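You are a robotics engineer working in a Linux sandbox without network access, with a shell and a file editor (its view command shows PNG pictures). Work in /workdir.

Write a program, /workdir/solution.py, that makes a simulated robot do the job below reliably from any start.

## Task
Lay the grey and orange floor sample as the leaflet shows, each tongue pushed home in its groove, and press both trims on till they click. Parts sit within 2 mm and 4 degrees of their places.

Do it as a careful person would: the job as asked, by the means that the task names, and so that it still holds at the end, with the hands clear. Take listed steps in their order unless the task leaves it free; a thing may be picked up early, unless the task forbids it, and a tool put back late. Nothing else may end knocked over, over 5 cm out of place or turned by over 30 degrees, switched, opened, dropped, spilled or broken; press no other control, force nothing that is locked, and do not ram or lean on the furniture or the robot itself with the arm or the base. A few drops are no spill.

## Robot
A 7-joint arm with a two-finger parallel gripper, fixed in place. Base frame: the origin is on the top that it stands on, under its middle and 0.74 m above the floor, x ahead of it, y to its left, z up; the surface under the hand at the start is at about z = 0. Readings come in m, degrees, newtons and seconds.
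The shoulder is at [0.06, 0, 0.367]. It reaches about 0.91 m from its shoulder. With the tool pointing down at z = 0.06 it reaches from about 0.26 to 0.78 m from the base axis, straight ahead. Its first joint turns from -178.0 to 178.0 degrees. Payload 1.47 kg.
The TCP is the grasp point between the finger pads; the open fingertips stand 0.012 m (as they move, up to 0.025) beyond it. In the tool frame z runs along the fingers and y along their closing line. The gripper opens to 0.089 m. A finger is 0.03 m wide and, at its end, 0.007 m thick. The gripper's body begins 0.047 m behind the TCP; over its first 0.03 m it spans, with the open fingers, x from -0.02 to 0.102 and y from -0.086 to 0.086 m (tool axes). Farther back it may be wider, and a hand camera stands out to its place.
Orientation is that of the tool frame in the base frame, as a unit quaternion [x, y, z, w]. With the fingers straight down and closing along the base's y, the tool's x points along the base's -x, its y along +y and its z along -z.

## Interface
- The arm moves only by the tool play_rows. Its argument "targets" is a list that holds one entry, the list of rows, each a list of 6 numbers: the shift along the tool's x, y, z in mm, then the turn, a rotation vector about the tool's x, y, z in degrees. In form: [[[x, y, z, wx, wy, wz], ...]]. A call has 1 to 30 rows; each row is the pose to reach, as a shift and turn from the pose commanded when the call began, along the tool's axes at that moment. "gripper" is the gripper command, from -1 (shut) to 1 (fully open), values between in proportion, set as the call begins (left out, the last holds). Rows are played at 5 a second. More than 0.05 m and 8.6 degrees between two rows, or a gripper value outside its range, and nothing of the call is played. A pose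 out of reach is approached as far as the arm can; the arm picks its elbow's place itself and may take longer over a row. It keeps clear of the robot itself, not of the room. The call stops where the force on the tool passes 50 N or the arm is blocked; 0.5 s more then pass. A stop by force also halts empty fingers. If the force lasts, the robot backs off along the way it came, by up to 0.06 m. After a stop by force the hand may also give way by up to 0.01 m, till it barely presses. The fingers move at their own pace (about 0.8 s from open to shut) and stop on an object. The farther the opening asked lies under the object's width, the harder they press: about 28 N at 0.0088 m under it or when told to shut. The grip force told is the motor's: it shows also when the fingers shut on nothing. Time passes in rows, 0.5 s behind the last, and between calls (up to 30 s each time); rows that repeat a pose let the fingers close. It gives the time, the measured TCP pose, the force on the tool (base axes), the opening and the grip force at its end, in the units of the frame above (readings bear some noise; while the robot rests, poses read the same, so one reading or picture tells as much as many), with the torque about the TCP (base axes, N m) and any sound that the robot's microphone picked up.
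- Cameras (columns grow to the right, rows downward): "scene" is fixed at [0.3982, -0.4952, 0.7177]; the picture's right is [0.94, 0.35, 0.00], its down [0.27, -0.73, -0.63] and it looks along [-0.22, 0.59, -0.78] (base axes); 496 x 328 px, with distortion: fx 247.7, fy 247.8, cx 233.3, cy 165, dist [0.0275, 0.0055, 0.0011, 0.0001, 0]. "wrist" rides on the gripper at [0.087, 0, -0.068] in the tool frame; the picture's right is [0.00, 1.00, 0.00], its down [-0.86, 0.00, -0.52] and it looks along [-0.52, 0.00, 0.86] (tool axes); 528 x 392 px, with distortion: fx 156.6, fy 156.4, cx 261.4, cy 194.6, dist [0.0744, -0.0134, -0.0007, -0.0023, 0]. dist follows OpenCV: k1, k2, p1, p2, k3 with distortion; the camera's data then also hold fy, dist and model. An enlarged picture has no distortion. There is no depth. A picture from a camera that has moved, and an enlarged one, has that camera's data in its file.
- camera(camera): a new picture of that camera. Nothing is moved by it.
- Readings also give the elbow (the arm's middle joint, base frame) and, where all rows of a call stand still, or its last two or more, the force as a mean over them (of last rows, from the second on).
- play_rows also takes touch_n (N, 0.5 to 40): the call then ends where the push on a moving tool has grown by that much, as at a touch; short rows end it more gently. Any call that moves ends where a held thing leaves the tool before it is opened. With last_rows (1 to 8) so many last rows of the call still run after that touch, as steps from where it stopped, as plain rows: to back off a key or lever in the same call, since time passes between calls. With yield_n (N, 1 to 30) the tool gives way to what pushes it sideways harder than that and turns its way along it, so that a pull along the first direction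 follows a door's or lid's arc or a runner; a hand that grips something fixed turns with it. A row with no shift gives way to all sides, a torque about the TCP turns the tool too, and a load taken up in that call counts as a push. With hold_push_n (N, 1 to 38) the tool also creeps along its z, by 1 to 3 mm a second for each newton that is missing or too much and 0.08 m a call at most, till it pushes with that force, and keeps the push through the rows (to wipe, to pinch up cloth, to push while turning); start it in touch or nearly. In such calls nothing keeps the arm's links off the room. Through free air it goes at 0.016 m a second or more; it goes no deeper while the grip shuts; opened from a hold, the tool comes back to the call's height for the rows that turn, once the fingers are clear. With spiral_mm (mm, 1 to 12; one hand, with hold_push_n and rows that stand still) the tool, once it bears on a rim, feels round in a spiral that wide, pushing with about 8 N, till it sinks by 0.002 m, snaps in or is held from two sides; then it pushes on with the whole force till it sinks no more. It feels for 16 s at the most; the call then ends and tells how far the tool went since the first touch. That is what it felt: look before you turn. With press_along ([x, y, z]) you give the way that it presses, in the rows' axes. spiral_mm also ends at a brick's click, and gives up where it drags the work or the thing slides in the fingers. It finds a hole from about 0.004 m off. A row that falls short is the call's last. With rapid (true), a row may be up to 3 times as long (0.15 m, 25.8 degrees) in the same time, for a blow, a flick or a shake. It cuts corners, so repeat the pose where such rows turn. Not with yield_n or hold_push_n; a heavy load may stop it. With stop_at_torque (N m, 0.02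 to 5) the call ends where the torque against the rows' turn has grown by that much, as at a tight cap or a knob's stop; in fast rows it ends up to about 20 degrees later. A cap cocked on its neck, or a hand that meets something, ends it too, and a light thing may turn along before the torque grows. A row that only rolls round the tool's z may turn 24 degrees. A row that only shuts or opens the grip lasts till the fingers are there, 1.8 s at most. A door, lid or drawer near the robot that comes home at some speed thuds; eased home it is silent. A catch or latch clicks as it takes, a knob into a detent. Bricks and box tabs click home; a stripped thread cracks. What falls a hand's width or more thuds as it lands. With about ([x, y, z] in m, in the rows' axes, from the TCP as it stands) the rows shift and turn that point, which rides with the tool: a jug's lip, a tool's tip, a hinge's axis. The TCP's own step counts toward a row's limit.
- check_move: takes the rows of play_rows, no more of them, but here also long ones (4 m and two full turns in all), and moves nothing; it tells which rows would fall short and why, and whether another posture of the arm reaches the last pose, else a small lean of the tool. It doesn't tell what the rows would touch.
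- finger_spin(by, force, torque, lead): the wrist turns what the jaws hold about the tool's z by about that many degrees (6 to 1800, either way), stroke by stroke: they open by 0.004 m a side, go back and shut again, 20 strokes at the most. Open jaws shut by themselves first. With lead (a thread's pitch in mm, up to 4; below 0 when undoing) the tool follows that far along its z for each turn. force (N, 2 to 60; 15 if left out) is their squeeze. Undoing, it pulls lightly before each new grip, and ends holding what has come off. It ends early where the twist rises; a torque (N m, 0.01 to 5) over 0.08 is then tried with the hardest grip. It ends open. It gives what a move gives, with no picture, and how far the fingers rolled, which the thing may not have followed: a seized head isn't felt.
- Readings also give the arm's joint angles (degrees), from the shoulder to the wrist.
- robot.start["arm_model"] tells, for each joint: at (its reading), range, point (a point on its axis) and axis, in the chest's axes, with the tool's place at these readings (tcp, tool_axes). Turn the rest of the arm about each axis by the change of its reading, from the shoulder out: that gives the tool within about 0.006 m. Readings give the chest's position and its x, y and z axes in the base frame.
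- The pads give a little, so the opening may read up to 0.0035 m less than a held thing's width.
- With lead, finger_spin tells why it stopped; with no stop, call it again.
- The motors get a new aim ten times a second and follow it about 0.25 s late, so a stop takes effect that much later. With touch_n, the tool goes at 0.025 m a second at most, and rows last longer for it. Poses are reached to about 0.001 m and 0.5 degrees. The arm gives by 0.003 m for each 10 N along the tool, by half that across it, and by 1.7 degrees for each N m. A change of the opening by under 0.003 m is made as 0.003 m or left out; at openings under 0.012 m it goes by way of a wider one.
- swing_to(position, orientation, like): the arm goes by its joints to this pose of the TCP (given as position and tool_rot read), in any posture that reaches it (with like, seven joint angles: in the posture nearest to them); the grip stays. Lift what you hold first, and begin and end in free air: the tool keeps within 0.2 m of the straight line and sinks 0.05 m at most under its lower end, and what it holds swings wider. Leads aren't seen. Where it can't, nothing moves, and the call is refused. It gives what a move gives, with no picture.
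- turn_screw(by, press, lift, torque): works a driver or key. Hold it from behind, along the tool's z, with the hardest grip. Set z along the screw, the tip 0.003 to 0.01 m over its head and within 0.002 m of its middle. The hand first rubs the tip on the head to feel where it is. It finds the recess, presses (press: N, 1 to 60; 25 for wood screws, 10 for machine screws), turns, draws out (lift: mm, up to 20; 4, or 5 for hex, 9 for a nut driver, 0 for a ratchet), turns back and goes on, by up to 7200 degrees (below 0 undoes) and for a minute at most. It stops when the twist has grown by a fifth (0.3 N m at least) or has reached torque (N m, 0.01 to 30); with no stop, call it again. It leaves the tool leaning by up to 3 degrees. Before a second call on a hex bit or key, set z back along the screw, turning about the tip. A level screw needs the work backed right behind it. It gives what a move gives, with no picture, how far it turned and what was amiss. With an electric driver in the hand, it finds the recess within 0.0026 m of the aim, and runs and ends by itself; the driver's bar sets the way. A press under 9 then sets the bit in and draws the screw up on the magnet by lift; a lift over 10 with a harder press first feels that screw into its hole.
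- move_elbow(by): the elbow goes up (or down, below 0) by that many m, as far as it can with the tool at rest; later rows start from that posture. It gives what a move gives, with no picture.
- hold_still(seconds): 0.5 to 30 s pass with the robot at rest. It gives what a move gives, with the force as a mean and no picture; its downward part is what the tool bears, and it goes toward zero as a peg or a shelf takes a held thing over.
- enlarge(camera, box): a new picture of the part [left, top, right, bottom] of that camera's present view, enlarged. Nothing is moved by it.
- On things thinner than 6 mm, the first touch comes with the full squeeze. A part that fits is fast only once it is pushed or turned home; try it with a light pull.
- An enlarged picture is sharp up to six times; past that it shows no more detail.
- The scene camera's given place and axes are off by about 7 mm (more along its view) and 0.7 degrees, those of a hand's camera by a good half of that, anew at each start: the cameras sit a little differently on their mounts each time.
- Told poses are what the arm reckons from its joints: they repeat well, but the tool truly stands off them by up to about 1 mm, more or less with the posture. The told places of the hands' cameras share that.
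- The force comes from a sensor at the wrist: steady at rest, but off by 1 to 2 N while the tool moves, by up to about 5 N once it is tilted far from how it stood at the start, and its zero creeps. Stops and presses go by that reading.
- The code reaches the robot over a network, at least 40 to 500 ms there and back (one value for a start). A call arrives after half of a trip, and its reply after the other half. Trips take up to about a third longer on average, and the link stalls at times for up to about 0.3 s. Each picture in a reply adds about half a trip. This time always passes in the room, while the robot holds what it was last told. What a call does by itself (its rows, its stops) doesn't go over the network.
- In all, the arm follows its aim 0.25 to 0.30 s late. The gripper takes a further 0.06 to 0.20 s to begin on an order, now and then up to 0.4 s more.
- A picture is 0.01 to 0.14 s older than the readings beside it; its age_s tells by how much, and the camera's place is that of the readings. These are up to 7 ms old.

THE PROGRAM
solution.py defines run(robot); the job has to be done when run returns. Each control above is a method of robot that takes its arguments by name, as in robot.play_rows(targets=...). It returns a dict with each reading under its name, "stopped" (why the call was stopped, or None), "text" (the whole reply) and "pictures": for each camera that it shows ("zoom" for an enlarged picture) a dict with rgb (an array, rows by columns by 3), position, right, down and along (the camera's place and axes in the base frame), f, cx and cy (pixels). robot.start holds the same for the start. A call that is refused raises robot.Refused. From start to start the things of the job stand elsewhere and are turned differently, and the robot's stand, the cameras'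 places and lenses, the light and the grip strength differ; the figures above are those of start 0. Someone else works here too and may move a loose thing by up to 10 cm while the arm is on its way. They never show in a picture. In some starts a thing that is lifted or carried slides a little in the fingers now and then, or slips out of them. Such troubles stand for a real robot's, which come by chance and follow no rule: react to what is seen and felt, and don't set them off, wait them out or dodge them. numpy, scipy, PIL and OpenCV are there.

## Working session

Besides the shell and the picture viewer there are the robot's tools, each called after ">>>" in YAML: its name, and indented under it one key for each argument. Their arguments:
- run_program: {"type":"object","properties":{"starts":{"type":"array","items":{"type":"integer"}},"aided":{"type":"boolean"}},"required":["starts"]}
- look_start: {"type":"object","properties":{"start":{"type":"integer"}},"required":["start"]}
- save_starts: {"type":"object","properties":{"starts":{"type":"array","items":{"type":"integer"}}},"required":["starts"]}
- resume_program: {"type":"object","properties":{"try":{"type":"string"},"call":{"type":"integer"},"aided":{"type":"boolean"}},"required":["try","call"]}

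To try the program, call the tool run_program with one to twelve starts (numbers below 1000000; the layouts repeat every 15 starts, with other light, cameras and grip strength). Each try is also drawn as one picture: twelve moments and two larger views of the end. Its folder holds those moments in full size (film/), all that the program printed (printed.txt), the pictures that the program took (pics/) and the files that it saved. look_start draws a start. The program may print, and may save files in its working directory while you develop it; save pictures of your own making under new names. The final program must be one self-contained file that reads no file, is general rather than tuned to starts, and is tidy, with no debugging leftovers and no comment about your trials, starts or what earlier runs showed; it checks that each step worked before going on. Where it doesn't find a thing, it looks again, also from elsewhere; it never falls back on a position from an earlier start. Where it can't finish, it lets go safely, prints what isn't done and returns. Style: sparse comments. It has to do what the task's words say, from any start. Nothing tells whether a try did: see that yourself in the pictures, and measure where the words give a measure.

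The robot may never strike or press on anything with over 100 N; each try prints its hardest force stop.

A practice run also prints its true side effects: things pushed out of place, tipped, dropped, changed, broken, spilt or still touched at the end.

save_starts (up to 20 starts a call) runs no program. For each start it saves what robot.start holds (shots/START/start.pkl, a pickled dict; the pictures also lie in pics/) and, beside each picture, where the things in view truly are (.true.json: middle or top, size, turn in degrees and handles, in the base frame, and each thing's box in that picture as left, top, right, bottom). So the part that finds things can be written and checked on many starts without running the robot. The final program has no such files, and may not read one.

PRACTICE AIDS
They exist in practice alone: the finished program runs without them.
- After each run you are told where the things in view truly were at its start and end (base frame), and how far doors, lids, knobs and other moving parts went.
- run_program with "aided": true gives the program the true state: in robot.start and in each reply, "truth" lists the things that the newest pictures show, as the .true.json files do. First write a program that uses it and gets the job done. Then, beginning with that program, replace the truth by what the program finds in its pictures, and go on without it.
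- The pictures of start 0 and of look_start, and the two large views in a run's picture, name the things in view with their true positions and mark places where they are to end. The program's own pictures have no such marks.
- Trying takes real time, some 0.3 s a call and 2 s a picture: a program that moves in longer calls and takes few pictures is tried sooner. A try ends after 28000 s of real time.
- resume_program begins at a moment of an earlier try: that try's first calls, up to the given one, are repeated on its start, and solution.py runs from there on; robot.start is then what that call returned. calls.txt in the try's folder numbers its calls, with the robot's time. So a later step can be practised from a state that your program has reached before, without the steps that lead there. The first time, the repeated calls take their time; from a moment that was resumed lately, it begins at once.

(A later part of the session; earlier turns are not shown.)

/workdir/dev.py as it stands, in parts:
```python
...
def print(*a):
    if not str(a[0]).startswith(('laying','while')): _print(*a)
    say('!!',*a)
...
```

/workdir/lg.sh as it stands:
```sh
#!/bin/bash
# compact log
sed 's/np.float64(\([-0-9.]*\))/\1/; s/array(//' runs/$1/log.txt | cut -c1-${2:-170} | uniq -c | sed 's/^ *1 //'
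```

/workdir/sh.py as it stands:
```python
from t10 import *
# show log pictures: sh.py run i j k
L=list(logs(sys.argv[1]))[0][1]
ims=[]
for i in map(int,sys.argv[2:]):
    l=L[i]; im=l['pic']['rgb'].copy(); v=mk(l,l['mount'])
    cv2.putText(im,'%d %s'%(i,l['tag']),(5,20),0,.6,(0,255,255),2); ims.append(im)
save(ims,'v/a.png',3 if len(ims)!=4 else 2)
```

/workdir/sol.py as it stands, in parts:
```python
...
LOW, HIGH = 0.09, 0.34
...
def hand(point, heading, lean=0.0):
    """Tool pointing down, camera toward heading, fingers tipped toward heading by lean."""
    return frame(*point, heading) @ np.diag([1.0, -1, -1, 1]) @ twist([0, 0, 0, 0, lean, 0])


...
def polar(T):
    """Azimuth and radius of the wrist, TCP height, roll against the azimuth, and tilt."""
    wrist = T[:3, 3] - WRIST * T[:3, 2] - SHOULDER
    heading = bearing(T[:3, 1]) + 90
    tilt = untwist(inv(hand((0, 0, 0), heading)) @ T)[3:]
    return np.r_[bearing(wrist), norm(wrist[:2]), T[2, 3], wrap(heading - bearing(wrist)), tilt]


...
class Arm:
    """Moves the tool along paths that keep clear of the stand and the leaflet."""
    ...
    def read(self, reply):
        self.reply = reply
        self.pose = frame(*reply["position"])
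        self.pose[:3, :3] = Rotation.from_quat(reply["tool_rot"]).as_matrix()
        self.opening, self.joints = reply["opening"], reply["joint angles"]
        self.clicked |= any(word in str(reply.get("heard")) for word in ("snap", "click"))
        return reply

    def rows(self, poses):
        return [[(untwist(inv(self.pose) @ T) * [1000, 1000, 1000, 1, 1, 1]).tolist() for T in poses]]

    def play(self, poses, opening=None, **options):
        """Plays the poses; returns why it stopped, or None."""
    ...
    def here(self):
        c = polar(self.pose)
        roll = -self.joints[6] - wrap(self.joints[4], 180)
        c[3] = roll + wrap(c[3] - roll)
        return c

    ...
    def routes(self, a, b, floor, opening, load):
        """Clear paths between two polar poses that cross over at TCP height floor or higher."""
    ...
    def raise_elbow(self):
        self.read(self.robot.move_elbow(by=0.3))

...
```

```bash
cd /workdir && ./lg.sh 026_start66 220 | head -70; python sh.py 026_start66 0 1 2 3 4 5
```

```text
survey #5 [ 375.83 -344.79] -175.6 leaflet [ 385.83 -599.48] 179.3
  board #12 True [-0.07 -0.24 -0.05  0.  ] 0.63
  board #19 True [ 0.31  0.25  0.06 -0.  ] 0.64
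!! measuring the board: the pictures of the board disagree
  board #26 True [ 0.07 -0.44  0.05 -0.05] 0.64
calib #32 [ 2.04 -1.92 -5.42 -0.19  0.11 -0.29] [ 371.75 -345.96] -175.07
  scan #33 ['o0.75', 'o0.74', 'o0.74', 'o0.72', 'o0.72']
    STOP stopped in row 8: the arm was blocked (forearm on something outside); the commanded pose is now the measured o [-0.2  0.   0.2] z 159 ['play', 'follow', 'travel', 'travel_to_best', 'hover']
!! laying the orange block: stopped in row 8: the arm was blocked (forearm on something outside); the commanded pose is now the measured one
    STOP stopped in row 2: the arm was blocked; the commanded pose is now the measured one [-0.1  0.1  0.3] z 157 ['play', 'follow', 'travel', 'travel_to_best', 'hover']
!! laying the orange block: stopped in row 2: the arm was blocked; the commanded pose is now the measured one
    STOP stopped in row 2: the arm was blocked; the commanded pose is now the measured one [-0.4  0.   0.1] z 156 ['play', 'follow', 'travel', 'travel_to_best', 'hover']
!! laying the orange block: stopped in row 2: the arm was blocked; the commanded pose is now the measured one
    STOP stopped in row 2: the arm was blocked (forearm on something outside); the commanded pose is now the measured o [-0.1 -0.2  0.3] z 159 ['play', 'follow', 'travel', 'unwind', 'attempt']
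!! while recovering: stopped in row 2: the arm was blocked (forearm on something outside); the commanded pose is now the measured one
    STOP stopped in row 2: the arm was blocked (forearm on something outside); the commanded pose is now the measured o [-0.1 -0.3  0.1] z 157 ['play', 'follow', 'travel', 'travel_to_best', 'hover']
!! laying the orange block: stopped in row 2: the arm was blocked (forearm on something outside); the commanded pose is now the measured one
    STOP stopped in row 2: the arm was blocked (forearm on something outside); the commanded pose is now the measured o [-0.3 -0.1  0.1] z 155 ['play', 'follow', 'travel', 'travel_to_best', 'hover']
!! laying the orange block: stopped in row 2: the arm was blocked (forearm on something outside); the commanded pose is now the measured one
    STOP stopped in row 2: the arm was blocked; the commanded pose is now the measured one [-0.2 -0.2  0. ] z 160 ['play', 'follow', 'travel', 'travel_to_best', 'hover']
!! laying the orange block: stopped in row 2: the arm was blocked; the commanded pose is now the measured one
    STOP stopped in row 2: the arm was blocked (forearm on something outside); the commanded pose is now the measured o [-0.2 -0.4  0.1] z 161 ['play', 'follow', 'travel', 'unwind', 'attempt']
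!! while recovering: stopped in row 2: the arm was blocked (forearm on something outside); the commanded pose is now the measured one
    STOP stopped in row 2: the arm was blocked; the commanded pose is now the measured one [-0.3 -0.1 -0.1] z 165 ['play', 'follow', 'travel', 'travel_to_best', 'hover']
!! laying the orange block: stopped in row 2: the arm was blocked; the commanded pose is now the measured one
    STOP stopped in row 2: the arm was blocked (forearm on something outside); the commanded pose is now the measured o [-0.2 -0.1  0. ] z 167 ['play', 'follow', 'travel', 'travel_to_best', 'hover']
!! laying the orange block: stopped in row 2: the arm was blocked (forearm on something outside); the commanded pose is now the measured one
  scan #34 ['o0.75', 'o0.73', 'o0.73', 'o0.70', 'o0.69', 's0.42']
    STOP stopped in row 20: the arm was blocked (forearm on something outside); the commanded pose is now the measured  [-0.3 -0.2  0.4] z 154 ['play', 'follow', 'travel', 'travel_to_best', 'hover']
!! laying the orange block: stopped in row 20: the arm was blocked (forearm on something outside); the commanded pose is now the measured one
    STOP stopped in row 2: the arm was blocked (forearm on something outside); the commanded pose is now the measured o [-0.4 -0.2  0.2] z 159 ['play', 'follow', 'travel', 'unwind', 'attempt']
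!! while recovering: stopped in row 2: the arm was blocked (forearm on something outside); the commanded pose is now the measured one
!! Stopped: laying the orange block failed 9 times. Not done: orange block, orange block, grey block, grey block, orange block, orange block, grey block, grey block, orange block, short trim, long trim.
```

View /workdir/v/a.png

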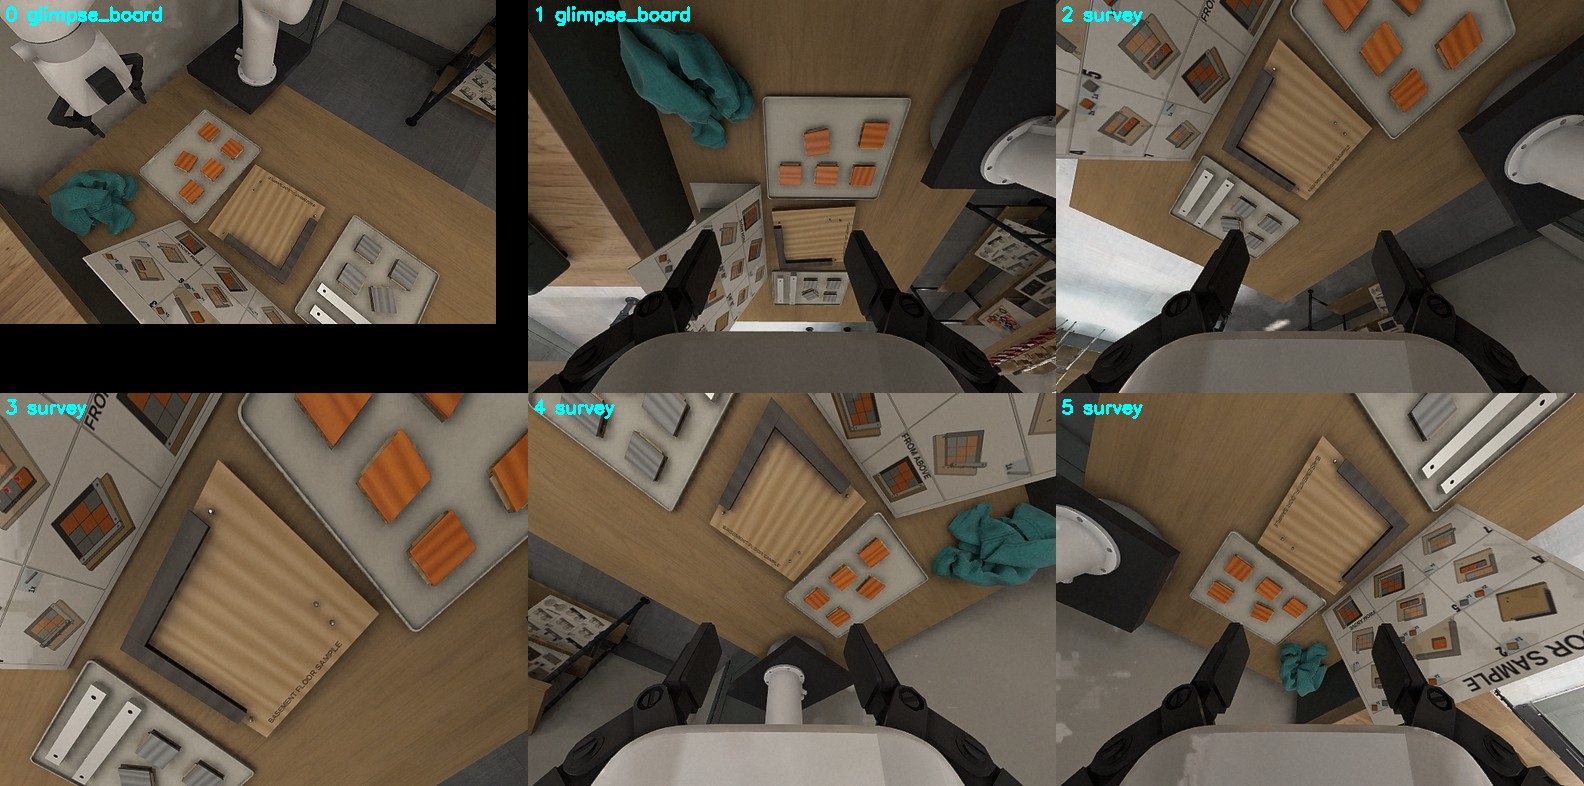

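```bash
cd /workdir && ls runs/026_start66 runs/026_start66/film; grep -n "" runs/026_start66/calls.txt | sed -n 100,175p | cut -c1-260
```

```text
runs/026_start66:
calls.txt
film
film.png
log.pkl
log.txt
pics
printed.txt
solution.py

runs/026_start66/film:
00_0s.png
01_22s.png
02_41s.png
03_63s.png
04_81s.png
05_100s.png
06_112s.png
07_133s.png
08_158s.png
09_185s.png
10_223s.png
11_262s.png
100:100 144.4 s check_move
101:101 146.7 s play_rows
102:102 147.9 s play_rows
103:103 149.3 s move_elbow
104:104 149.8 s enlarge
105:105 150.6 s check_move
106:106 155.1 s play_rows
107:107 156.4 s play_rows
108:108 157.8 s move_elbow
109:109 158.3 s enlarge
110:110 159.1 s check_move
111:111 161.7 s play_rows
112:112 163.0 s play_rows
113:113 164.5 s move_elbow
114:114 164.9 s enlarge
115:115 166.2 s check_move
116:116 168.0 s play_rows
117:117 169.3 s move_elbow
118:118 169.8 s enlarge
119:119 170.7 s check_move
120:120 172.9 s play_rows
121:121 174.4 s move_elbow
122:122 174.9 s enlarge
123:123 175.7 s check_move
124:124 178.4 s play_rows
125:125 179.8 s move_elbow
126:126 180.3 s enlarge
127:127 181.0 s check_move
128:128 184.5 s play_rows
129:129 185.8 s move_elbow
130:130 186.3 s enlarge
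131:131 187.1 s check_move
132:132 189.3 s play_rows
133:133 190.7 s move_elbow
134:134 191.2 s enlarge
135:135 192.0 s check_move
136:136 195.2 s play_rows
137:137 196.5 s play_rows
138:138 198.0 s move_elbow
139:139 198.5 s enlarge
140:140 199.4 s check_move
141:141 202.1 s play_rows
142:142 203.4 s move_elbow
143:143 203.9 s enlarge
144:144 205.1 s check_move
145:145 209.6 s play_rows
146:146 210.9 s play_rows
147:147 212.2 s move_elbow
148:148 212.7 s enlarge
149:149 219.8 s check_move
150:150 222.9 s play_rows
151:151 223.5 s check_move
152:152 224.8 s play_rows
153:153 225.4 s check_move
154:154 226.8 s play_rows
155:155 228.2 s play_rows
156:156 228.8 s check_move
157:157 230.1 s play_rows
158:158 230.7 s check_move
159:159 232.0 s play_rows
160:160 232.6 s check_move
161:161 234.0 s play_rows
162:162 235.3 s play_rows
163:163 236.0 s check_move
164:164 237.3 s play_rows
165:165 237.9 s check_move
166:166 239.2 s play_rows
167:167 239.8 s check_move
168:168 244.4 s play_rows
169:169 245.7 s play_rows
170:170 247.2 s move_elbow
171:171 247.7 s enlarge
172:172 255.2 s check_move
173:173 260.4 s play_rows
174:174 261.8 s play_rows
```

View /workdir/runs/026_start66/film.png

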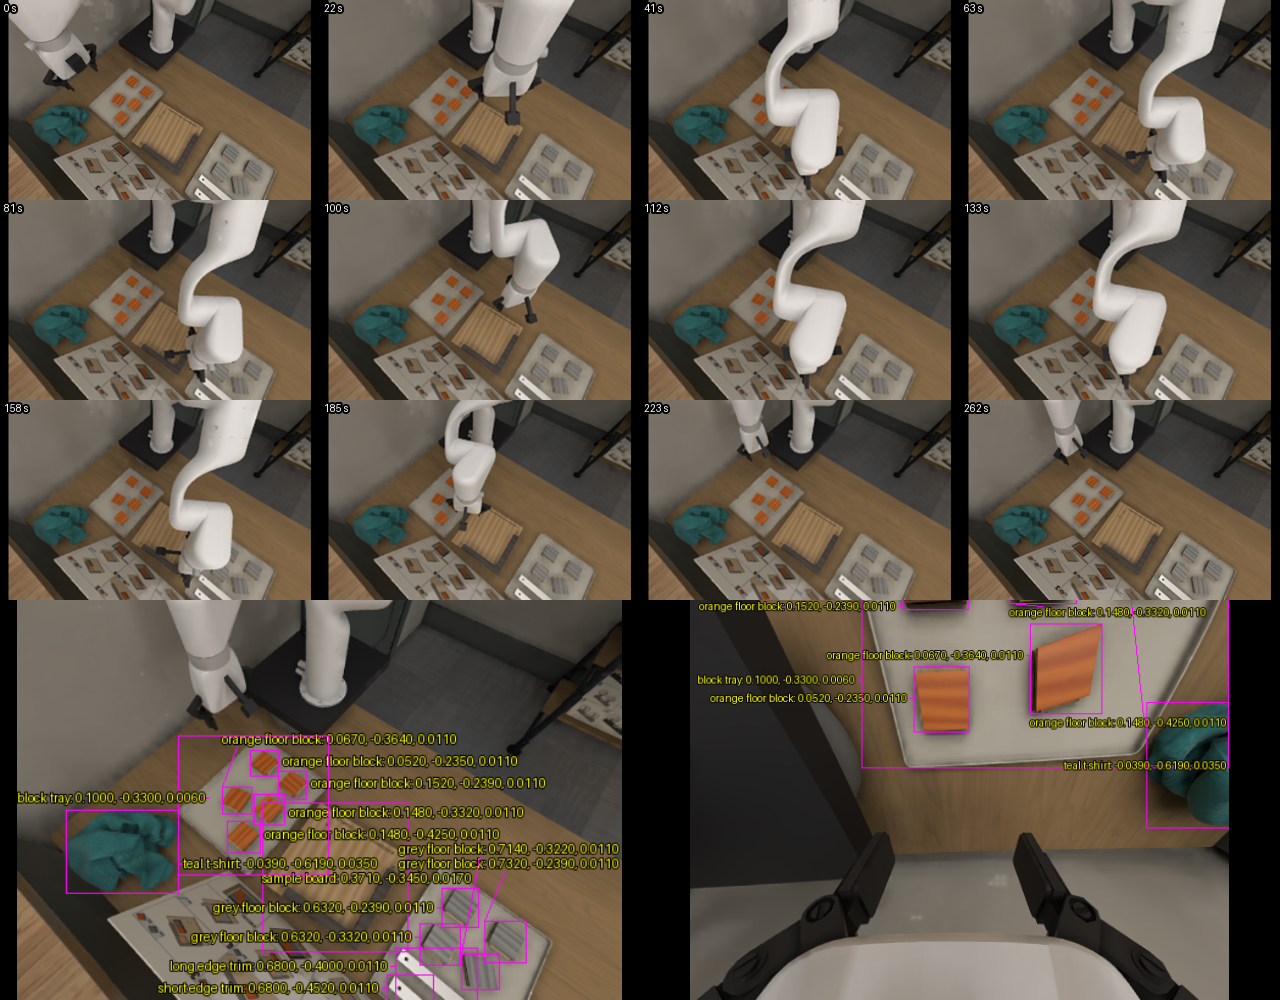

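```bash
cd /workdir && cat > solution.py <<'E'
import numpy as np
def run(robot):
    s=robot.start
    for k in s:
        if k not in('pictures','truth'): print(k,s[k])
E
```

```text
(no output)
```

>>> resume_program:
  try: "026_start66"
  call: 150

```text
start 66: the program ran to its end; ended at 223 s after 0 calls; force stops 0; side effects: none; picture: runs/027_start66/film.png
truly, at the start (base frame, m): sample board middle [0.371, -0.345, 0.017], turned -175.0 degrees; orange floor block middle [0.152, -0.239, 0.011], turned 180.0 degrees; orange floor block middle [0.052, -0.235, 0.011], turned -90.0 degrees; grey floor block middle [0.732, -0.239, 0.011], turned 180.0 degrees; grey floor block middle [0.632, -0.239, 0.011], turned 180.0 degrees; orange floor block middle [0.148, -0.332, 0.011], turned 90.0 degrees; orange floor block middle [0.067, -0.364, 0.011], turned 102.0 degrees; grey floor block middle [0.714, -0.322, 0.011], turned -54.0 degrees; grey floor block middle [0.632, -0.332, 0.011], turned 180.0 degrees; orange floor block middle [0.148, -0.425, 0.011], turned 90.0 degrees; long edge trim middle [0.68, -0.4, 0.011], turned -180.0 degrees; short edge trim middle [0.68, -0.452, 0.011], turned -90.0 degrees; block tray middle [0.1, -0.33, 0.006], turned 180.0 degrees; teal t-shirt middle [-0.039, -0.619, 0.035], its own corners (two of the hem, then the upper outer ends) [[-0.099, -0.643, 0.001], [-0.048, -0.596, 0.001], [0.067, -0.63, 0.001], [-0.014, -0.658, 0.001]], the middle of its top edge [-0.023, -0.64, 0.077], 17% lying open; floor sample leaflet middle [0.39, -0.6, 0.133], turned -180.0 degrees
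truly, at the end (base frame, m): sample board middle [0.371, -0.345, 0.017], turned -175.0 degrees; orange floor block middle [0.152, -0.239, 0.011], turned 180.0 degrees; orange floor block middle [0.052, -0.235, 0.011], turned -90.0 degrees; grey floor block middle [0.732, -0.239, 0.011], turned 180.0 degrees; grey floor block middle [0.632, -0.239, 0.011], turned 180.0 degrees; orange floor block middle [0.148, -0.332, 0.011], turned 90.0 degrees; orange floor block middle [0.067, -0.364, 0.011], turned 102.0 degrees; grey floor block middle [0.714, -0.322, 0.011], turned -54.0 degrees; grey floor block middle [0.632, -0.332, 0.011], turned 180.0 degrees; orange floor block middle [0.148, -0.425, 0.011], turned 90.0 degrees; long edge trim middle [0.68, -0.4, 0.011], turned -180.0 degrees; short edge trim middle [0.68, -0.452, 0.011], turned -90.0 degrees; block tray middle [0.1, -0.33, 0.006], turned 180.0 degrees; teal t-shirt middle [-0.039, -0.619, 0.035], its own corners (two of the hem, then the upper outer ends) [[-0.099, -0.643, 0.001], [-0.048, -0.596, 0.001], [0.067, -0.63, 0.001], [-0.014, -0.658, 0.001]], the middle of its top edge [-0.023, -0.64, 0.077], 17% lying open
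stopped stopped in row 8: the arm was blocked (forearm on something outside); the commanded pose is now the measured one
text clock: 222.9
position: [-0.0307, -0.2201, 0.159]
tool_rot: [0.992, -0.13, -0.003, -0.006]
wrist_force: [-0.2, 0.0, 0.2]
ft_torque: [-0.01, -0.04, 0.0]
opening: 0.0888
finger_force: 0.1
joint angles: [-53.1, -62.3, -72.8, 168.2, -67.3, 67.2, -50.7]
elbow: [-0.1312, 0.1721, 0.517]
joints allow a turn about the tool's z of: [0.0, -130.0]
the forearm leant on something, up to 35 N
chest position: [0.0, 0.0002, 0.367]
chest axes: [[1.0, 0.0, -0.0003], [0.0, 1.0, 0.0], [0.0003, 0.0, 1.0]]
hardest press of base, trunk or arm so far: 33 N
stops so far: 1
stopped in row 8: the arm was blocked (forearm on something outside); the commanded pose is now the measured one
clock 222.9
position [-0.0307, -0.2201, 0.159]
tool_rot [0.992, -0.13, -0.003, -0.006]
wrist_force [-0.2, 0.0, 0.2]
ft_torque [-0.01, -0.04, 0.0]
opening 0.0888
finger_force 0.1
joint angles [-53.1, -62.3, -72.8, 168.2, -67.3, 67.2, -50.7]
elbow [-0.1312, 0.1721, 0.517]
joints allow a turn about the tool's z of [0.0, -130.0]
the forearm leant on something, up to 35 N 
chest position [0.0, 0.0002, 0.367]
chest axes [[1.0, 0.0, -0.0003], [0.0, 1.0, 0.0], [0.0003, 0.0, 1.0]]
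hardest press of base, trunk or arm so far 33 N
stops so far 1
stopped in row 8 the arm was blocked (forearm on something outside); the commanded pose is now the measured one
arm_model {'at': [-92.0, -4.11, 1.94, 125.76, 0.12, 58.53, 89.63], 'range': [[-175.0, 175.0], [-116.0, 118.0], [-175.0, 175.0], [-3.0, 181.0], [-175.0, 175.0], [-95.0, 178.0], [-175.0, 175.0]], 'point': [[0.06, 0.0, 0.0], [0.06, 0.0, 0.0], [0.0607, 0.021, 0.2923], [0.0607, -0.0314, 0.296], [0.06, -0.3636, 0.1823], [0.06, -0.3636, 0.1823], [0.0597, -0.4393, 0.0851]], 'axis': [[0.0, 0.0, 1.0], [0.9994, -0.035, 0.0], [0.0025, 0.0717, 0.9974], [1.0, -0.0013, -0.0024], [-0.0023, -0.8513, -0.5247], [1.0, -0.0024, -0.0006], [-0.0006, 0.003, -1.0]], 'slides': [False, False, False, False, False, False, False], 'tcp': [0.0596, -0.4388, -0.0647], 'tool_axes': [[-1.0, -0.0042, 0.0006], [-0.0042, 1.0, 0.003], [-0.0006, 0.003, -1.0]]}
```

```bash
cd /workdir && cp sol.py solution.py && cat >> solution.py <<'E'

def run(robot):
    np.set_printoptions(precision=3,suppress=True,linewidth=200)
    arm=Arm(robot)
    def show(t): print(t,polar(arm.pose)[:4],np.round(arm.joints),arm.reply['elbow'],arm.reply['stopped'])
    show('start')
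    goal=hand((0.052-0.087*np.cos(np.radians(-15)),-0.235-0.087*np.sin(np.radians(-15)),0.14),-15)
    print(polar(goal))
    poses=next(arm.routes(arm.here(),polar(goal),LOW,0.089,None))
    print(robot.check_move(targets=arm.rows(poses))['text'])
    for T in poses:
        arm.play([T]); show('row')
        if arm.reply['stopped'] or arm.reply['elbow'][0]<-0.08: break
    arm.raise_elbow(); show('raised'); print(arm.reply['text'])
E
```

```text
(no output)
```

>>> resume_program:
  try: "026_start66"
  call: 147

```text
start 66: the program ran to its end; ended at 218 s after 5 calls; force stops 0; side effects: none; picture: runs/028_start66/film.png
truly, at the start (base frame, m): sample board middle [0.371, -0.345, 0.017], turned -175.0 degrees; orange floor block middle [0.152, -0.239, 0.011], turned 180.0 degrees; orange floor block middle [0.052, -0.235, 0.011], turned -90.0 degrees; grey floor block middle [0.732, -0.239, 0.011], turned 180.0 degrees; grey floor block middle [0.632, -0.239, 0.011], turned 180.0 degrees; orange floor block middle [0.148, -0.332, 0.011], turned 90.0 degrees; orange floor block middle [0.067, -0.364, 0.011], turned 102.0 degrees; grey floor block middle [0.714, -0.322, 0.011], turned -54.0 degrees; grey floor block middle [0.632, -0.332, 0.011], turned 180.0 degrees; orange floor block middle [0.148, -0.425, 0.011], turned 90.0 degrees; long edge trim middle [0.68, -0.4, 0.011], turned -180.0 degrees; short edge trim middle [0.68, -0.452, 0.011], turned -90.0 degrees; block tray middle [0.1, -0.33, 0.006], turned 180.0 degrees; teal t-shirt middle [-0.039, -0.619, 0.035], its own corners (two of the hem, then the upper outer ends) [[-0.099, -0.643, 0.001], [-0.048, -0.596, 0.001], [0.067, -0.63, 0.001], [-0.014, -0.658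, 0.001]], the middle of its top edge [-0.023, -0.64, 0.077], 17% lying open; floor sample leaflet middle [0.39, -0.6, 0.133], turned -180.0 degrees
truly, at the end (base frame, m): sample board middle [0.371, -0.345, 0.017], turned -175.0 degrees; orange floor block middle [0.152, -0.239, 0.011], turned 180.0 degrees; orange floor block middle [0.052, -0.235, 0.011], turned -90.0 degrees; grey floor block middle [0.732, -0.239, 0.011], turned 180.0 degrees; grey floor block middle [0.632, -0.239, 0.011], turned 180.0 degrees; orange floor block middle [0.148, -0.332, 0.011], turned 90.0 degrees; orange floor block middle [0.067, -0.364, 0.011], turned 102.0 degrees; grey floor block middle [0.714, -0.322, 0.011], turned -54.0 degrees; grey floor block middle [0.632, -0.332, 0.011], turned 180.0 degrees; orange floor block middle [0.148, -0.425, 0.011], turned 90.0 degrees; long edge trim middle [0.68, -0.4, 0.011], turned -180.0 degrees; short edge trim middle [0.68, -0.452, 0.011], turned -90.0 degrees; block tray middle [0.1, -0.33, 0.006], turned 180.0 degrees; teal t-shirt middle [-0.039, -0.619, 0.035], its own corners (two of the hem, then the upper outer ends) [[-0.099, -0.643, 0.001], [-0.048, -0.596, 0.001], [0.067, -0.63, 0.001], [-0.014, -0.658, 0.001]], the middle of its top edge [-0.023, -0.64, 0.077], 17% lying open
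start [-88.635   0.304   0.326  58.617] [-58. -37. -26. 146. -16.  68. -43.] [-0.0332, 0.1061, 0.629] None
[-113.42     0.232    0.14    98.42     0.       0.      -0.   ]
every row is in reach
row [-91.41    0.297   0.306  63.282] [-54. -40. -33. 150. -22.  67. -43.] [-0.055, 0.1099, 0.6189] None
row [-94.178   0.289   0.285  67.69 ] [-51. -44. -39. 153. -29.  66. -42.] [-0.0759, 0.1139, 0.6061] None
row [-96.846   0.28    0.264  71.665] [-50. -47. -44. 156. -34.  66. -42.] [-0.09, 0.1218, 0.593] None
raised [-96.726   0.28    0.264  71.544] [-50. -47. -44. 156. -34.  66. -42.] [-0.09, 0.122, 0.594] None
clock: 217.8
position: [0.0266, -0.2786, 0.2644]
tool_rot: [0.976, -0.218, -0.001, 0.001]
wrist_force: [-0.1, -0.2, 0.3]
ft_torque: [0.03, -0.02, 0.0]
opening: 0.0888
finger_force: 0.1
joint angles: [-50.0, -47.3, -44.0, 156.5, -34.2, 65.7, -42.5]
elbow: [-0.09, 0.122, 0.594]
out of reach, approached as far as the arm can: row 1
chest position: [-0.0001, 0.0002, 0.367]
chest axes: [[1.0, 0.0, 0.0], [0.0, 1.0, 0.0], [0.0, 0.0, 1.0]]
```

```bash
cd /workdir && cp sol.py solution.py && cat >> solution.py <<'E'

def run(robot):
    np.set_printoptions(precision=3,suppress=True,linewidth=200)
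    arm=Arm(robot)
    def show(t): print(t,polar(arm.pose)[:4],np.round(arm.joints),arm.reply['elbow'],arm.reply['stopped'],arm.reply['clock'],[l for l in arm.reply['text'].split('\n') if 'reach' in l or 'allow' in l or 'press' in l])
    show('start')
    for by in (.005,.01,.02,.05,-.02,.1):
        arm.read(robot.move_elbow(by=by)); show('elbow %s'%by)
    def plain():
        T=arm.pose; c=arm.here(); j=arm.joints
        arm.read(robot.swing_to(position=T[:3,3].tolist(),orientation=Rotation.from_matrix(T[:3,:3]).as_quat().tolist(),like=[float(c[0]),j[1]*.5,0,j[3],0,j[5],float(-c[3])])); show('swing')
    plain()
    goal=hand((0.052-0.087*np.cos(np.radians(-15)),-0.235-0.087*np.sin(np.radians(-15)),0.14),-15)
    poses=next(arm.routes(arm.here(),polar(goal),LOW,0.089,None))
    for T in poses:
        arm.play([T]); show('row')
        if arm.reply['stopped'] or arm.reply['elbow'][0]<-0.08: break
    arm.raise_elbow(); show('raised')
    plain()
E
```

```text
(no output)
```

>>> resume_program:
  try: "026_start66"
  call: 147

```text
start 66: the program ran to its end; ended at 237 s after 18 calls; force stops 0; side effects: none; picture: runs/029_start66/film.png
truly, at the start (base frame, m): sample board middle [0.371, -0.345, 0.017], turned -175.0 degrees; orange floor block middle [0.152, -0.239, 0.011], turned 180.0 degrees; orange floor block middle [0.052, -0.235, 0.011], turned -90.0 degrees; grey floor block middle [0.732, -0.239, 0.011], turned 180.0 degrees; grey floor block middle [0.632, -0.239, 0.011], turned 180.0 degrees; orange floor block middle [0.148, -0.332, 0.011], turned 90.0 degrees; orange floor block middle [0.067, -0.364, 0.011], turned 102.0 degrees; grey floor block middle [0.714, -0.322, 0.011], turned -54.0 degrees; grey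 floor block middle [0.632, -0.332, 0.011], turned 180.0 degrees; orange floor block middle [0.148, -0.425, 0.011], turned 90.0 degrees; long edge trim middle [0.68, -0.4, 0.011], turned -180.0 degrees; short edge trim middle [0.68, -0.452, 0.011], turned -90.0 degrees; block tray middle [0.1, -0.33, 0.006], turned 180.0 degrees; teal t-shirt middle [-0.039, -0.619, 0.035], its own corners (two of the hem, then the upper outer ends) [[-0.099, -0.643, 0.001], [-0.048, -0.596, 0.001], [0.067, -0.63, 0.001], [-0.014, -0.658, 0.001]], the middle of its top edge [-0.023, -0.64, 0.077], 17% lying open; floor sample leaflet middle [0.39, -0.6, 0.133], turned -180.0 degrees
truly, at the end (base frame, m): sample board middle [0.371, -0.345, 0.017], turned -175.0 degrees; orange floor block middle [0.152, -0.239, 0.011], turned 180.0 degrees; orange floor block middle [0.052, -0.235, 0.011], turned -90.0 degrees; grey floor block middle [0.732, -0.239, 0.011], turned 180.0 degrees; grey floor block middle [0.632, -0.239, 0.011], turned 180.0 degrees; orange floor block middle [0.148, -0.332, 0.011], turned 90.0 degrees; orange floor block middle [0.067, -0.364, 0.011], turned 102.0 degrees; grey floor block middle [0.714, -0.322, 0.011], turned -54.0 degrees; grey floor block middle [0.632, -0.332, 0.011], turned 180.0 degrees; orange floor block middle [0.148, -0.425, 0.011], turned 90.0 degrees; long edge trim middle [0.68, -0.4, 0.011], turned -180.0 degrees; short edge trim middle [0.68, -0.452, 0.011], turned -90.0 degrees; block tray middle [0.1, -0.33, 0.006], turned 180.0 degrees; teal t-shirt middle [-0.039, -0.619, 0.035], its own corners (two of the hem, then the upper outer ends) [[-0.099, -0.643, 0.001], [-0.048, -0.596, 0.001], [0.067, -0.63, 0.001], [-0.014, -0.658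, 0.001]], the middle of its top edge [-0.023, -0.64, 0.077], 17% lying open
16.  68. -43.] [-0.0332, 0.1061, 0.629] None 216.2 []
elbow 0.05 [-88.635   0.304   0.326  58.617] [-58. -37. -26. 146. -16.  68. -43.] [-0.0332, 0.1061, 0.629] None 217.6 ['out of reach, approached as far as the arm can: row 1']
elbow -0.02 [-88.71    0.304   0.327  58.582] [-46. -42. -36. 146. -24.  72. -36.] [-0.0759, 0.0951, 0.6141] None 219.2 []
elbow 0.1 [-88.679   0.305   0.327  58.661] [-57. -37. -27. 146. -17.  69. -43.] [-0.0362, 0.106, 0.6281] None 220.8 ['out of reach, approached as far as the arm can: row 1']
swing [-88.568   0.306   0.326  58.772] [-86. -33.  -2. 147.  -1.  66. -58.] [0.0509, 0.114, 0.6421] None 222.6 []
row [-91.391   0.297   0.306  62.902] [-87. -34.  -4. 151.  -3.  63. -60.] [0.0489, 0.1189, 0.6399] None 223.8 ["joints allow a turn about the tool's z of: [290.0, -10.0]"]
row [-93.998   0.288   0.285  67.51 ] [-87. -35.  -6. 155.  -4.  60. -64.] [0.0479, 0.1229, 0.6381] None 225.0 ["joints allow a turn about the tool's z of: [290.0, 0.0]"]
row [-97.18    0.283   0.264  72.223] [-88. -34.  -9. 158.  -6.  56. -67.] [0.0471, 0.1219, 0.638] None 226.2 ["joints allow a turn about the tool's z of: [300.0, 0.0]"]
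row [-99.649   0.272   0.244  76.467] [-89. -35. -11. 162.  -8.  52. -70.] [0.0479, 0.127, 0.6361] None 227.5 ["joints allow a turn about the tool's z of: [300.0, 0.0]"]
row [-102.183    0.265    0.222   80.753] [-90. -34. -13. 165. -10.  49. -73.] [0.048, 0.123, 0.638] None 228.7 ["joints allow a turn about the tool's z of: [310.0, 0.0]"]
row [-105.37     0.255    0.202   85.673] [-93. -34. -15. 169. -11.  44. -77.] [0.052, 0.1199, 0.639] None 229.9 ["joints allow a turn about the tool's z of: [310.0, -10.0]"]
row [-107.743    0.248    0.182   89.1  ] [-94. -31. -17. 171. -14.  40. -79.] [0.0531, 0.11, 0.6429] None 231.2 ["joints allow a turn about the tool's z of: [300.0, -10.0]"]
row [-110.488    0.24     0.161   93.937] [-96. -29. -20. 174. -17.  34. -83.] [0.0531, 0.0981, 0.648] None 232.4 ["joints allow a turn about the tool's z of: [290.0, -30.0]"]
row [-113.482    0.233    0.14    98.664] [-98. -24. -22. 176. -19.  29. -86.] [0.0511, 0.0789, 0.6541] None 233.8 ["joints allow a turn about the tool's z of: [280.0, -50.0]"]
raised [-113.46     0.233    0.14    98.641] [-98. -25. -22. 176. -19.  29. -86.] [0.051, 0.08, 0.6539] None 235.1 ['out of reach, approached as far as the arm can: row 1']
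swing [-113.626    0.232    0.141   98.808] [-111.  -24.   -4.  176.   -3.   28.  -97.] [0.082, 0.0669, 0.656] None 236.7 []
```

```bash
cd /workdir && ./lg.sh 026_start14 170 | grep -v "nofollow\|push [0-9]" | awk '/^8 examine/{p=1} p' | head -70; echo ======; ./lg.sh 026_start60 170 | grep -v "push [0-9]" | awk '/^9 examine/{p=1} p' | head -60
```

```text
8 examine #102 orange ([  12.24, -443.84,   18.  ]), 60, 0.0)
  pick #104 [-93.88   0.41   0.07 -26.41  -0.16   9.96  -0.01] op 57.5 shift [-0.61  0.24 -0.24  0.04] [-73.  26. -18. 140.  18.   8.  13.] 
   DROP orange [-25. -24.  83.]
!! laying the orange block: injected drop
  scan #105 ['o0.46', 'o0.27', 'o0.27', 'o0.21', 'l0.74', 's0.53', 'g0.38', 'o0.29']
8 examine #108 orange ([ 315.69, -315.81,   48.  ]), -103, 0.0)
  pick #110 [-50.9    0.41   0.08 -52.17   0.14  -0.18  -0.  ] op 57.5 shift [ 0.12 -0.22 -0.57  0.13] [ -5.  28. -40. 139.  44.  26.  20.] 
  held #111 [ 0.12  2.76 -0.22 -0.06  0.53  0.11] op 57.5
  board #112 True [-0.07 -0.13  0.11  0.01] 0.65
  lower 21.4 True [ 0.  -1.1  0.1] [  0.39 116.93   0.66]
  board #113 True [-0.04  0.04 -0.28  0.  ] 0.57
  inspect #114 [0.03 0.34 0.   0.05]
9 examine #115 short ([ 631.54, -438.29,   18.  ]), -1, 0.0)
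  pick #117 [-39.71   0.69   0.08  39.16   0.28   9.75   0.02] op 24.0 shift [ 0.21 -0.55 -0.44  0.02] [-37.  65.  -4.  59.  13.  49. -46.] 
  held #118 [-0.14 -0.76 -0.81  0.04  0.38 -0.07] op 24.0
  board #119 True [-0.4   0.    0.07 -0.03] 0.62
  lower 27.0 False [-1.  -0.7 -0.2] [ 0.26 38.56  9.99]
  board #120 True [ 0.02  0.48 -0.16  0.01] 0.62
  inspect #121 [ 1.16 -4.75  0.    0.7 ]
!! laying the short trim: the part is not home
  scan #122 ['s0.76', 'o0.27', 'o0.27', 'o0.21', 'l0.74', 'g0.38', 'o0.29']
9 examine #125 short ([ 301.17, -168.89,   38.8 ]), 178, 12.5)
    STOP stopped in row 4: the held thing left the tool; the commanded pose is now the measured one [0.  0.1 0.3] z 85 ['play', 'slide', 'pick', 'fetch', 'lay']
!! laying the short trim: stopped in row 4: the held thing left the tool; the commanded pose is now the measured one
  scan #128 ['s0.77', 'o0.27', 'o0.27', 'o0.21', 'l0.74', 'g0.38', 'o0.29']
  scan #129 ['s0.77', 'o0.27', 'o0.27', 'o0.21', 'l0.74', 'g0.38', 'o0.29']
9 examine #132 short ([ 301.35, -168.67,   37.7 ]), 179, 11.0)
  pick #134 [-26.97   0.26   0.08  25.1  -10.53   1.55  -0.14] op 24.0 shift [ 0.03  0.53  0.3  -0.14] [-54.   6.  12. 163. -69.   9.  27.] 
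  held #135 [ 0.22 -0.48 -0.27  0.02  0.16  0.02] op 24.0
  board #136 True [-0.05  0.    0.01 -0.04] 0.64
  lower 27.3 False [-0.4 -0.1 -0.3] [ 0.3  33.72  0.23]
  board #137 True [-0.03 -0.11 -0.17  0.03] 0.58
  inspect #138 [ 0.83 -4.91  0.    0.53]
!! laying the short trim: the part is not home
    unwind [-52.  -0.   8. 107.  -0.  74.   0.]
  scan #139 ['s0.76', 'o0.27', 'o0.27', 'o0.21', 'l0.74', 'g0.38', 'o0.29']
9 examine #142 short ([ 301.4 , -169.61,   38.6 ]), 178, 11.9)
  pick #144 [-26.09   0.26   0.09  23.67 -11.67   2.2   -0.22] op 24.0 shift [0.06 0.04 0.16 0.02] [-46.   6.   4. 163. -73.   8.  32.] 
  held #145 [-0.1  -0.96 -0.5  -0.01  0.85  0.06] op 24.0
  board #146 True [-0.1   0.    0.09 -0.  ] 0.64
  lower 27.3 True [-0.2 -0.8  0. ] [ 0.29 33.53  1.04]
  board #147 True [ 0.53  0.05  0.01 -0.  ] 0.57
  inspect #148 [ 0.52 -6.51  0.    0.57]
!! laying the short trim: the part is not home
  scan #149 ['s0.73', 'o0.27', 'o0.27', 'o0.21', 'l0.74', 'g0.38', 'o0.29']
9 examine #152 short ([ 301.96, -168.62,   38.43]), 178, 13.4)
  pick #154 [-24.31   0.26   0.09  22.05 -13.18   1.64  -0.19] op 24.0 shift [-0.07  0.27  0.49  0.03] [-43.   6.   3. 162. -75.  10.  36.] 
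   DROP short [80. 25. 85.]
!! laying the short trim: injected drop
  scan #155 ['o0.27', 'o0.27', 'o0.21', 'l0.74', 'g0.38', 'o0.29']
  scan #156 ['l0.75', 'o0.27', 'o0.27', 'o0.21', 'g0.38', 'o0.29']
  scan #157 ['l0.75', 'o0.27', 'o0.27', 'o0.21', 'g0.38', 'o0.29']
  scan #158 ['l0.75', 'o0.27', 'o0.27', 'o0.21', 'g0.38', 'o0.29']
  scan #159 ['l0.75', 'o0.27', 'o0.27', 'o0.21', 'g0.38', 'o0.29']
  scan #160 ['l0.73', 'o0.27', 'o0.27', 'o0.21', 'g0.38', 'o0.29']
  scan #161 ['l0.73', 'o0.27', 'o0.27', 'o0.21', 'g0.38', 'o0.29']
  scan #162 ['l0.73', 'o0.27', 'o0.27', 'o0.21', 'g0.38', 'o0.29']
!! laying the short trim: none is to be seen
    unwind [  8.  -1.   7. 108.   0.  73.   0.]
  scan #163 ['l0.75', 'o0.27', 'o0.27', 'o0.21', 'g0.38', 'o0.29']
  scan #164 ['l0.75', 'o0.27', 'o0.27', 'o0.21', 'g0.38', 'o0.29']
  scan #165 ['l0.75', 'o0.27', 'o0.27', 'o0.21', 'g0.38', 'o0.29']
  scan #166 ['l0.75', 'o0.27', 'o0.27', 'o0.21', 'g0.38', 'o0.29']
  scan #167 ['l0.73', 'o0.27', 'o0.27', 'o0.21', 'g0.38', 'o0.29']
  scan #168 ['l0.73', 'o0.27', 'o0.27', 'o0.21', 'g0.38', 'o0.29']
  scan #169 ['l0.73', 'o0.27', 'o0.27', 'o0.21', 'g0.38', 'o0.29']
!! laying the short trim: none is to be seen
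  scan #170 ['l0.76', 'o0.27', 'o0.27', 'o0.21', 'g0.38', 'o0.29']
  scan #171 ['l0.76', 'o0.27', 'o0.27', 'o0.21', 'g0.38', 'o0.29']
  scan #172 ['l0.76', 'o0.27', 'o0.27', 'o0.21', 'g0.38', 'o0.29']
======
9 examine #85 short ([764.45, 127.08,  18.  ]), 45, 0.0)
  pick #87 [ 8.22  0.68  0.08 36.97 -0.18  9.99 -0.02] op 24.0 shift [ 0.25 -0.34 -0.41 -0.04] [ 12.  62.  -4.  64.  13.  46. -44.] 
   DROP short [132. -17.  82.]
!! laying the short trim: injected drop
  scan #88 ['s0.80', 'o0.38', 'o0.19', 'l0.70']
9 examine #91 short ([516.45, 172.63,  14.  ]), 133, 0.0)
    feel pick 12.2 z 44.7 [0.1 0.4 0.8] 
!! laying the short trim: a finger came down on something
  scan #94 ['s0.81', 'o0.38', 'o0.19', 'l0.70']
9 examine #97 short ([516.45, 172.89,  14.  ]), 133, 0.0)
    feel pick 12.2 z 44.6 [0.3 0.1 0.8] 
!! laying the short trim: a finger came down on something
    unwind [ 27.  -1.  -7. 107.   0.  73.   0.]
  scan #100 ['s0.79', 'o0.38', 'o0.19', 'l0.70']
9 examine #103 short ([516.36, 172.45,  14.  ]), 133, 0.0)
    feel pick 11.9 z 44.4 [-0.1  0.1  1.1] 
!! laying the short trim: a finger came down on something
  scan #106 ['s0.80', 'o0.38', 'o0.19', 'l0.70']
9 examine #109 short ([516.57, 173.  ,  14.  ]), 133, 0.0)
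    feel pick 12.0 z 44.6 [0.1 0.  0.5] 
!! laying the short trim: a finger came down on something
  scan #112 ['s0.79', 'o0.38', 'o0.19', 'l0.70']
9 examine #115 short ([516.46, 172.82,  14.  ]), 133, 0.0)
    feel pick 12.2 z 44.7 [0.4 0.3 0.7] 
!! laying the short trim: a finger came down on something
    unwind [ 38.  -1. -17. 108.  -0.  73.   0.]
  scan #118 ['s0.78', 'l0.58', 'o0.38', 'o0.19']
9 examine #121 short ([516.44, 172.47,  14.  ]), 133, 0.0)
     18     nofollow pick  joint 7 at its end (1 is at the shoulder); s
    feel pick 11.8 z 47.9 [0.5 0.4 0.8] 
!! laying the short trim: a finger came down on something
  scan #124 ['s0.80', 'l0.58', 'o0.38', 'o0.19']
9 examine #127 short ([516.38, 172.74,  14.  ]), 133, 0.0)
    feel pick 11.8 z 46.6 [0.4 0.1 0.9] 
!! laying the short trim: a finger came down on something
  scan #130 ['s0.79', 'l0.58', 'o0.38', 'o0.19']
9 examine #133 short ([516.39, 172.6 ,  14.  ]), 133, 0.0)
    feel pick 12.1 z 44.6 [0.6 0.2 0.2] 
!! laying the short trim: a finger came down on something
    unwind [ 28.  -0.  -8. 107.  -0.  74.  -0.]
!! Stopped: laying the short trim failed 9 times. Not done: short trim, long trim.
```

```bash
cd /workdir && ./lg.sh 026_start69 170 | grep -v "nofollow\|push [0-9]" | awk '/^9 examine/{p=1} p' | head -70
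```

```text
9 examine #93 short ([ 679.84, -453.21,   18.  ]), 0, 0.0)
  pick #95 [-41.29   0.69   0.09  41.37  -0.13  25.07  -0.03] op 24.1 shift [ 0.08  0.34 -0.26 -0.06] [-53.  71.  25.  58.  -8.  36. -42.] 
   DROP short [102.  70.  83.]
!! laying the short trim: injected drop
  scan #96 ['s0.76', 's0.48', 'o0.16', 'l0.72']
9 examine #97 short ([ 528.78, -477.02,   18.  ]), 9, 0.0)
  pick #99 [-45.44   0.67   0.08  54.39   0.09   0.35   0.  ] op 24.1 shift [ 2.4  -0.33 -0.36 -0.53] [-52.  58.  10.  70. -10.  52. -49.] 
  held #100 [ 6.38 -0.12  4.54  0.04 -4.99 -0.24] op 24.1
  board #101 True [-0.13 -0.01 -0.12  0.04] 0.58
  lower 31.5 True [-0.1 -0.1  0. ] [ 0.57 54.14 -4.7 ]
  held #102 [ 0.01 -0.47  0.8   0.02  0.03  0.04] op 24.1
  board #103 True [ 0.02 -0.31  0.   -0.02] 0.59
  lower 32.4 True [-0.7  0.1  0.2] [ 0.57 54.17 -4.71]
  held #104 [ 0.09  0.31  0.18 -0.02 -0.06 -0.01] op 24.1
  board #105 True [-0.1  -0.14 -0.    0.  ] 0.59
  lower 33.3 True [-1.   0.3 -0.2] [ 0.57 53.96 -5.05]
  held #106 [-0.23  0.04 -0.37 -0.02  0.11  0.03] op 24.1
  board #107 True [-0.09 -0.07 -0.06  0.01] 0.6
  lower 32.5 True [-0.8  0.5  0.1] [ 0.57 54.11 -5.05]
  held #108 [ 0.39 -0.1   0.   -0.05 -0.05 -0.07] op 24.1
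  board #109 True [-0.    0.   -0.06  0.  ] 0.6
  lower 32.4 True [-0.7  0.7  0.6] [ 0.57 53.78 -5.27]
!! laying the short trim: the part does not go down on the board
    feel recover 13.2 z 38.1 [-0.4 -0.7  0.3] 
  scan #110 ['s0.72', 's0.44', 'o0.16', 'l0.72']
9 examine #113 short ([ 530.43, -477.09,   23.22]), 9, 6.1)
  pick #115 [-44.24   0.68   0.09  53.44  -0.49  -3.95   0.02] op 24.1 shift [ 0.14  0.03  0.46 -0.01] [-50.  59.   9.  67. -14.  58. -47.] 
  held #116 [-0.46 -0.71 -1.2  -0.04  0.34 -0.04] op 24.1
  board #117 True [ 0.12  0.05 -0.05 -0.01] 0.61
  lower 27.1 False [-0.8  0.1 -1.4] [ 0.58 52.64 -9.78]
  board #118 True [ 0.15  0.48  0.05 -0.01] 0.6
  inspect #119 [-0.57 -0.29  0.    0.05]
    feel press_home 4.2 z 58.4 [-0.1  0.2 -0.2] 
    feel press_home 4.4 z 58.6 [-0.3 -0.3  0. ] 
    feel press_home 4.1 z 58.3 [-0.6  0.2  0.4] 
  board #120 True [0.1  0.2  0.07 0.01] 0.6
  inspect #121 [-0.01 -0.89  0.   -0.03]
    feel press_home 4.2 z 58.4 [-0.5  0.2 -0.2] 
    feel press_home 4.0 z 58.3 [-0.5  0.2 -0.2] 
    STOP  [-13.4  12.9  30.8] z 58 ['play', 'press_home', 'lay', 'attempt', 'work']
    feel press_home 4.0 z 58.3 [-0.3  0.  -0.3] 
  board #122 True [-0.07 -0.05 -0.03  0.01] 0.59
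  inspect #123 [-0.15 -1.09  0.    0.01]
    feel press_home 4.1 z 58.4 [-0.3  0.3 -0.3] 
    feel press_home 4.4 z 58.5 [-0.6  0.2 -0.2] 
    STOP  [-13.6  10.9  30.8] z 58 ['play', 'press_home', 'lay', 'attempt', 'work']
    feel press_home 4.2 z 58.3 [-0.5  0.2  0.1] 
  board #124 True [ 0.25  0.14  0.03 -0.  ] 0.59
  inspect #125 [ 0.01 -0.96  0.    0.05]
    feel press_home 4.1 z 58.4 [-0.1  0.5  0. ] 
    feel press_home 4.4 z 58.6 [-0.8  0.4 -0.2] 
    STOP  [-13.5  11.2  30.8] z 58 ['play', 'press_home', 'lay', 'attempt', 'work']
    feel press_home 4.1 z 58.4 [-0.2  0.5  0.2] 
!! laying the short trim: the part is not home
    unwind [-60.  -1.   6. 107.   0.  74.   0.]
  scan #126 ['s0.77', 's0.44', 'o0.16', 'l0.72']
9 examine #129 short ([ 429.04, -414.5 ,   34.  ]), 8, 0.0)
  board #130 True [ 0.2  -0.    0.04 -0.  ] 0.61
  inspect #131 [ 0.14 -0.87  0.   -0.06]
    feel press_home 3.9 z 58.3 [-0.4  0.3  0.3] 
    feel press_home 4.1 z 58.4 [-0.1  0.6  0. ] 
    STOP  [-14.7  13.9  31.9] z 58 ['play', 'press_home', 'lay', 'attempt', 'work']
    feel press_home 4.1 z 58.4 [0.  0.3 0.3] 
  board #132 True [ 0.02 -0.05  0.03  0.02] 0.6
  inspect #133 [ 0.21 -0.99  0.   -0.03]
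    feel press_home 4.2 z 58.5 [-0.4  0.4  0.2] 
    feel press_home 4.1 z 58.5 [-0.2  0.6  0.1] 
    STOP  [-14.1  13.   31.4] z 58 ['play', 'press_home', 'lay', 'attempt', 'work']
    feel press_home 4.3 z 58.6 [-0.2  0.4  0.1] 
  board #134 True [ 0.24  0.15 -0.08  0.01] 0.6
```

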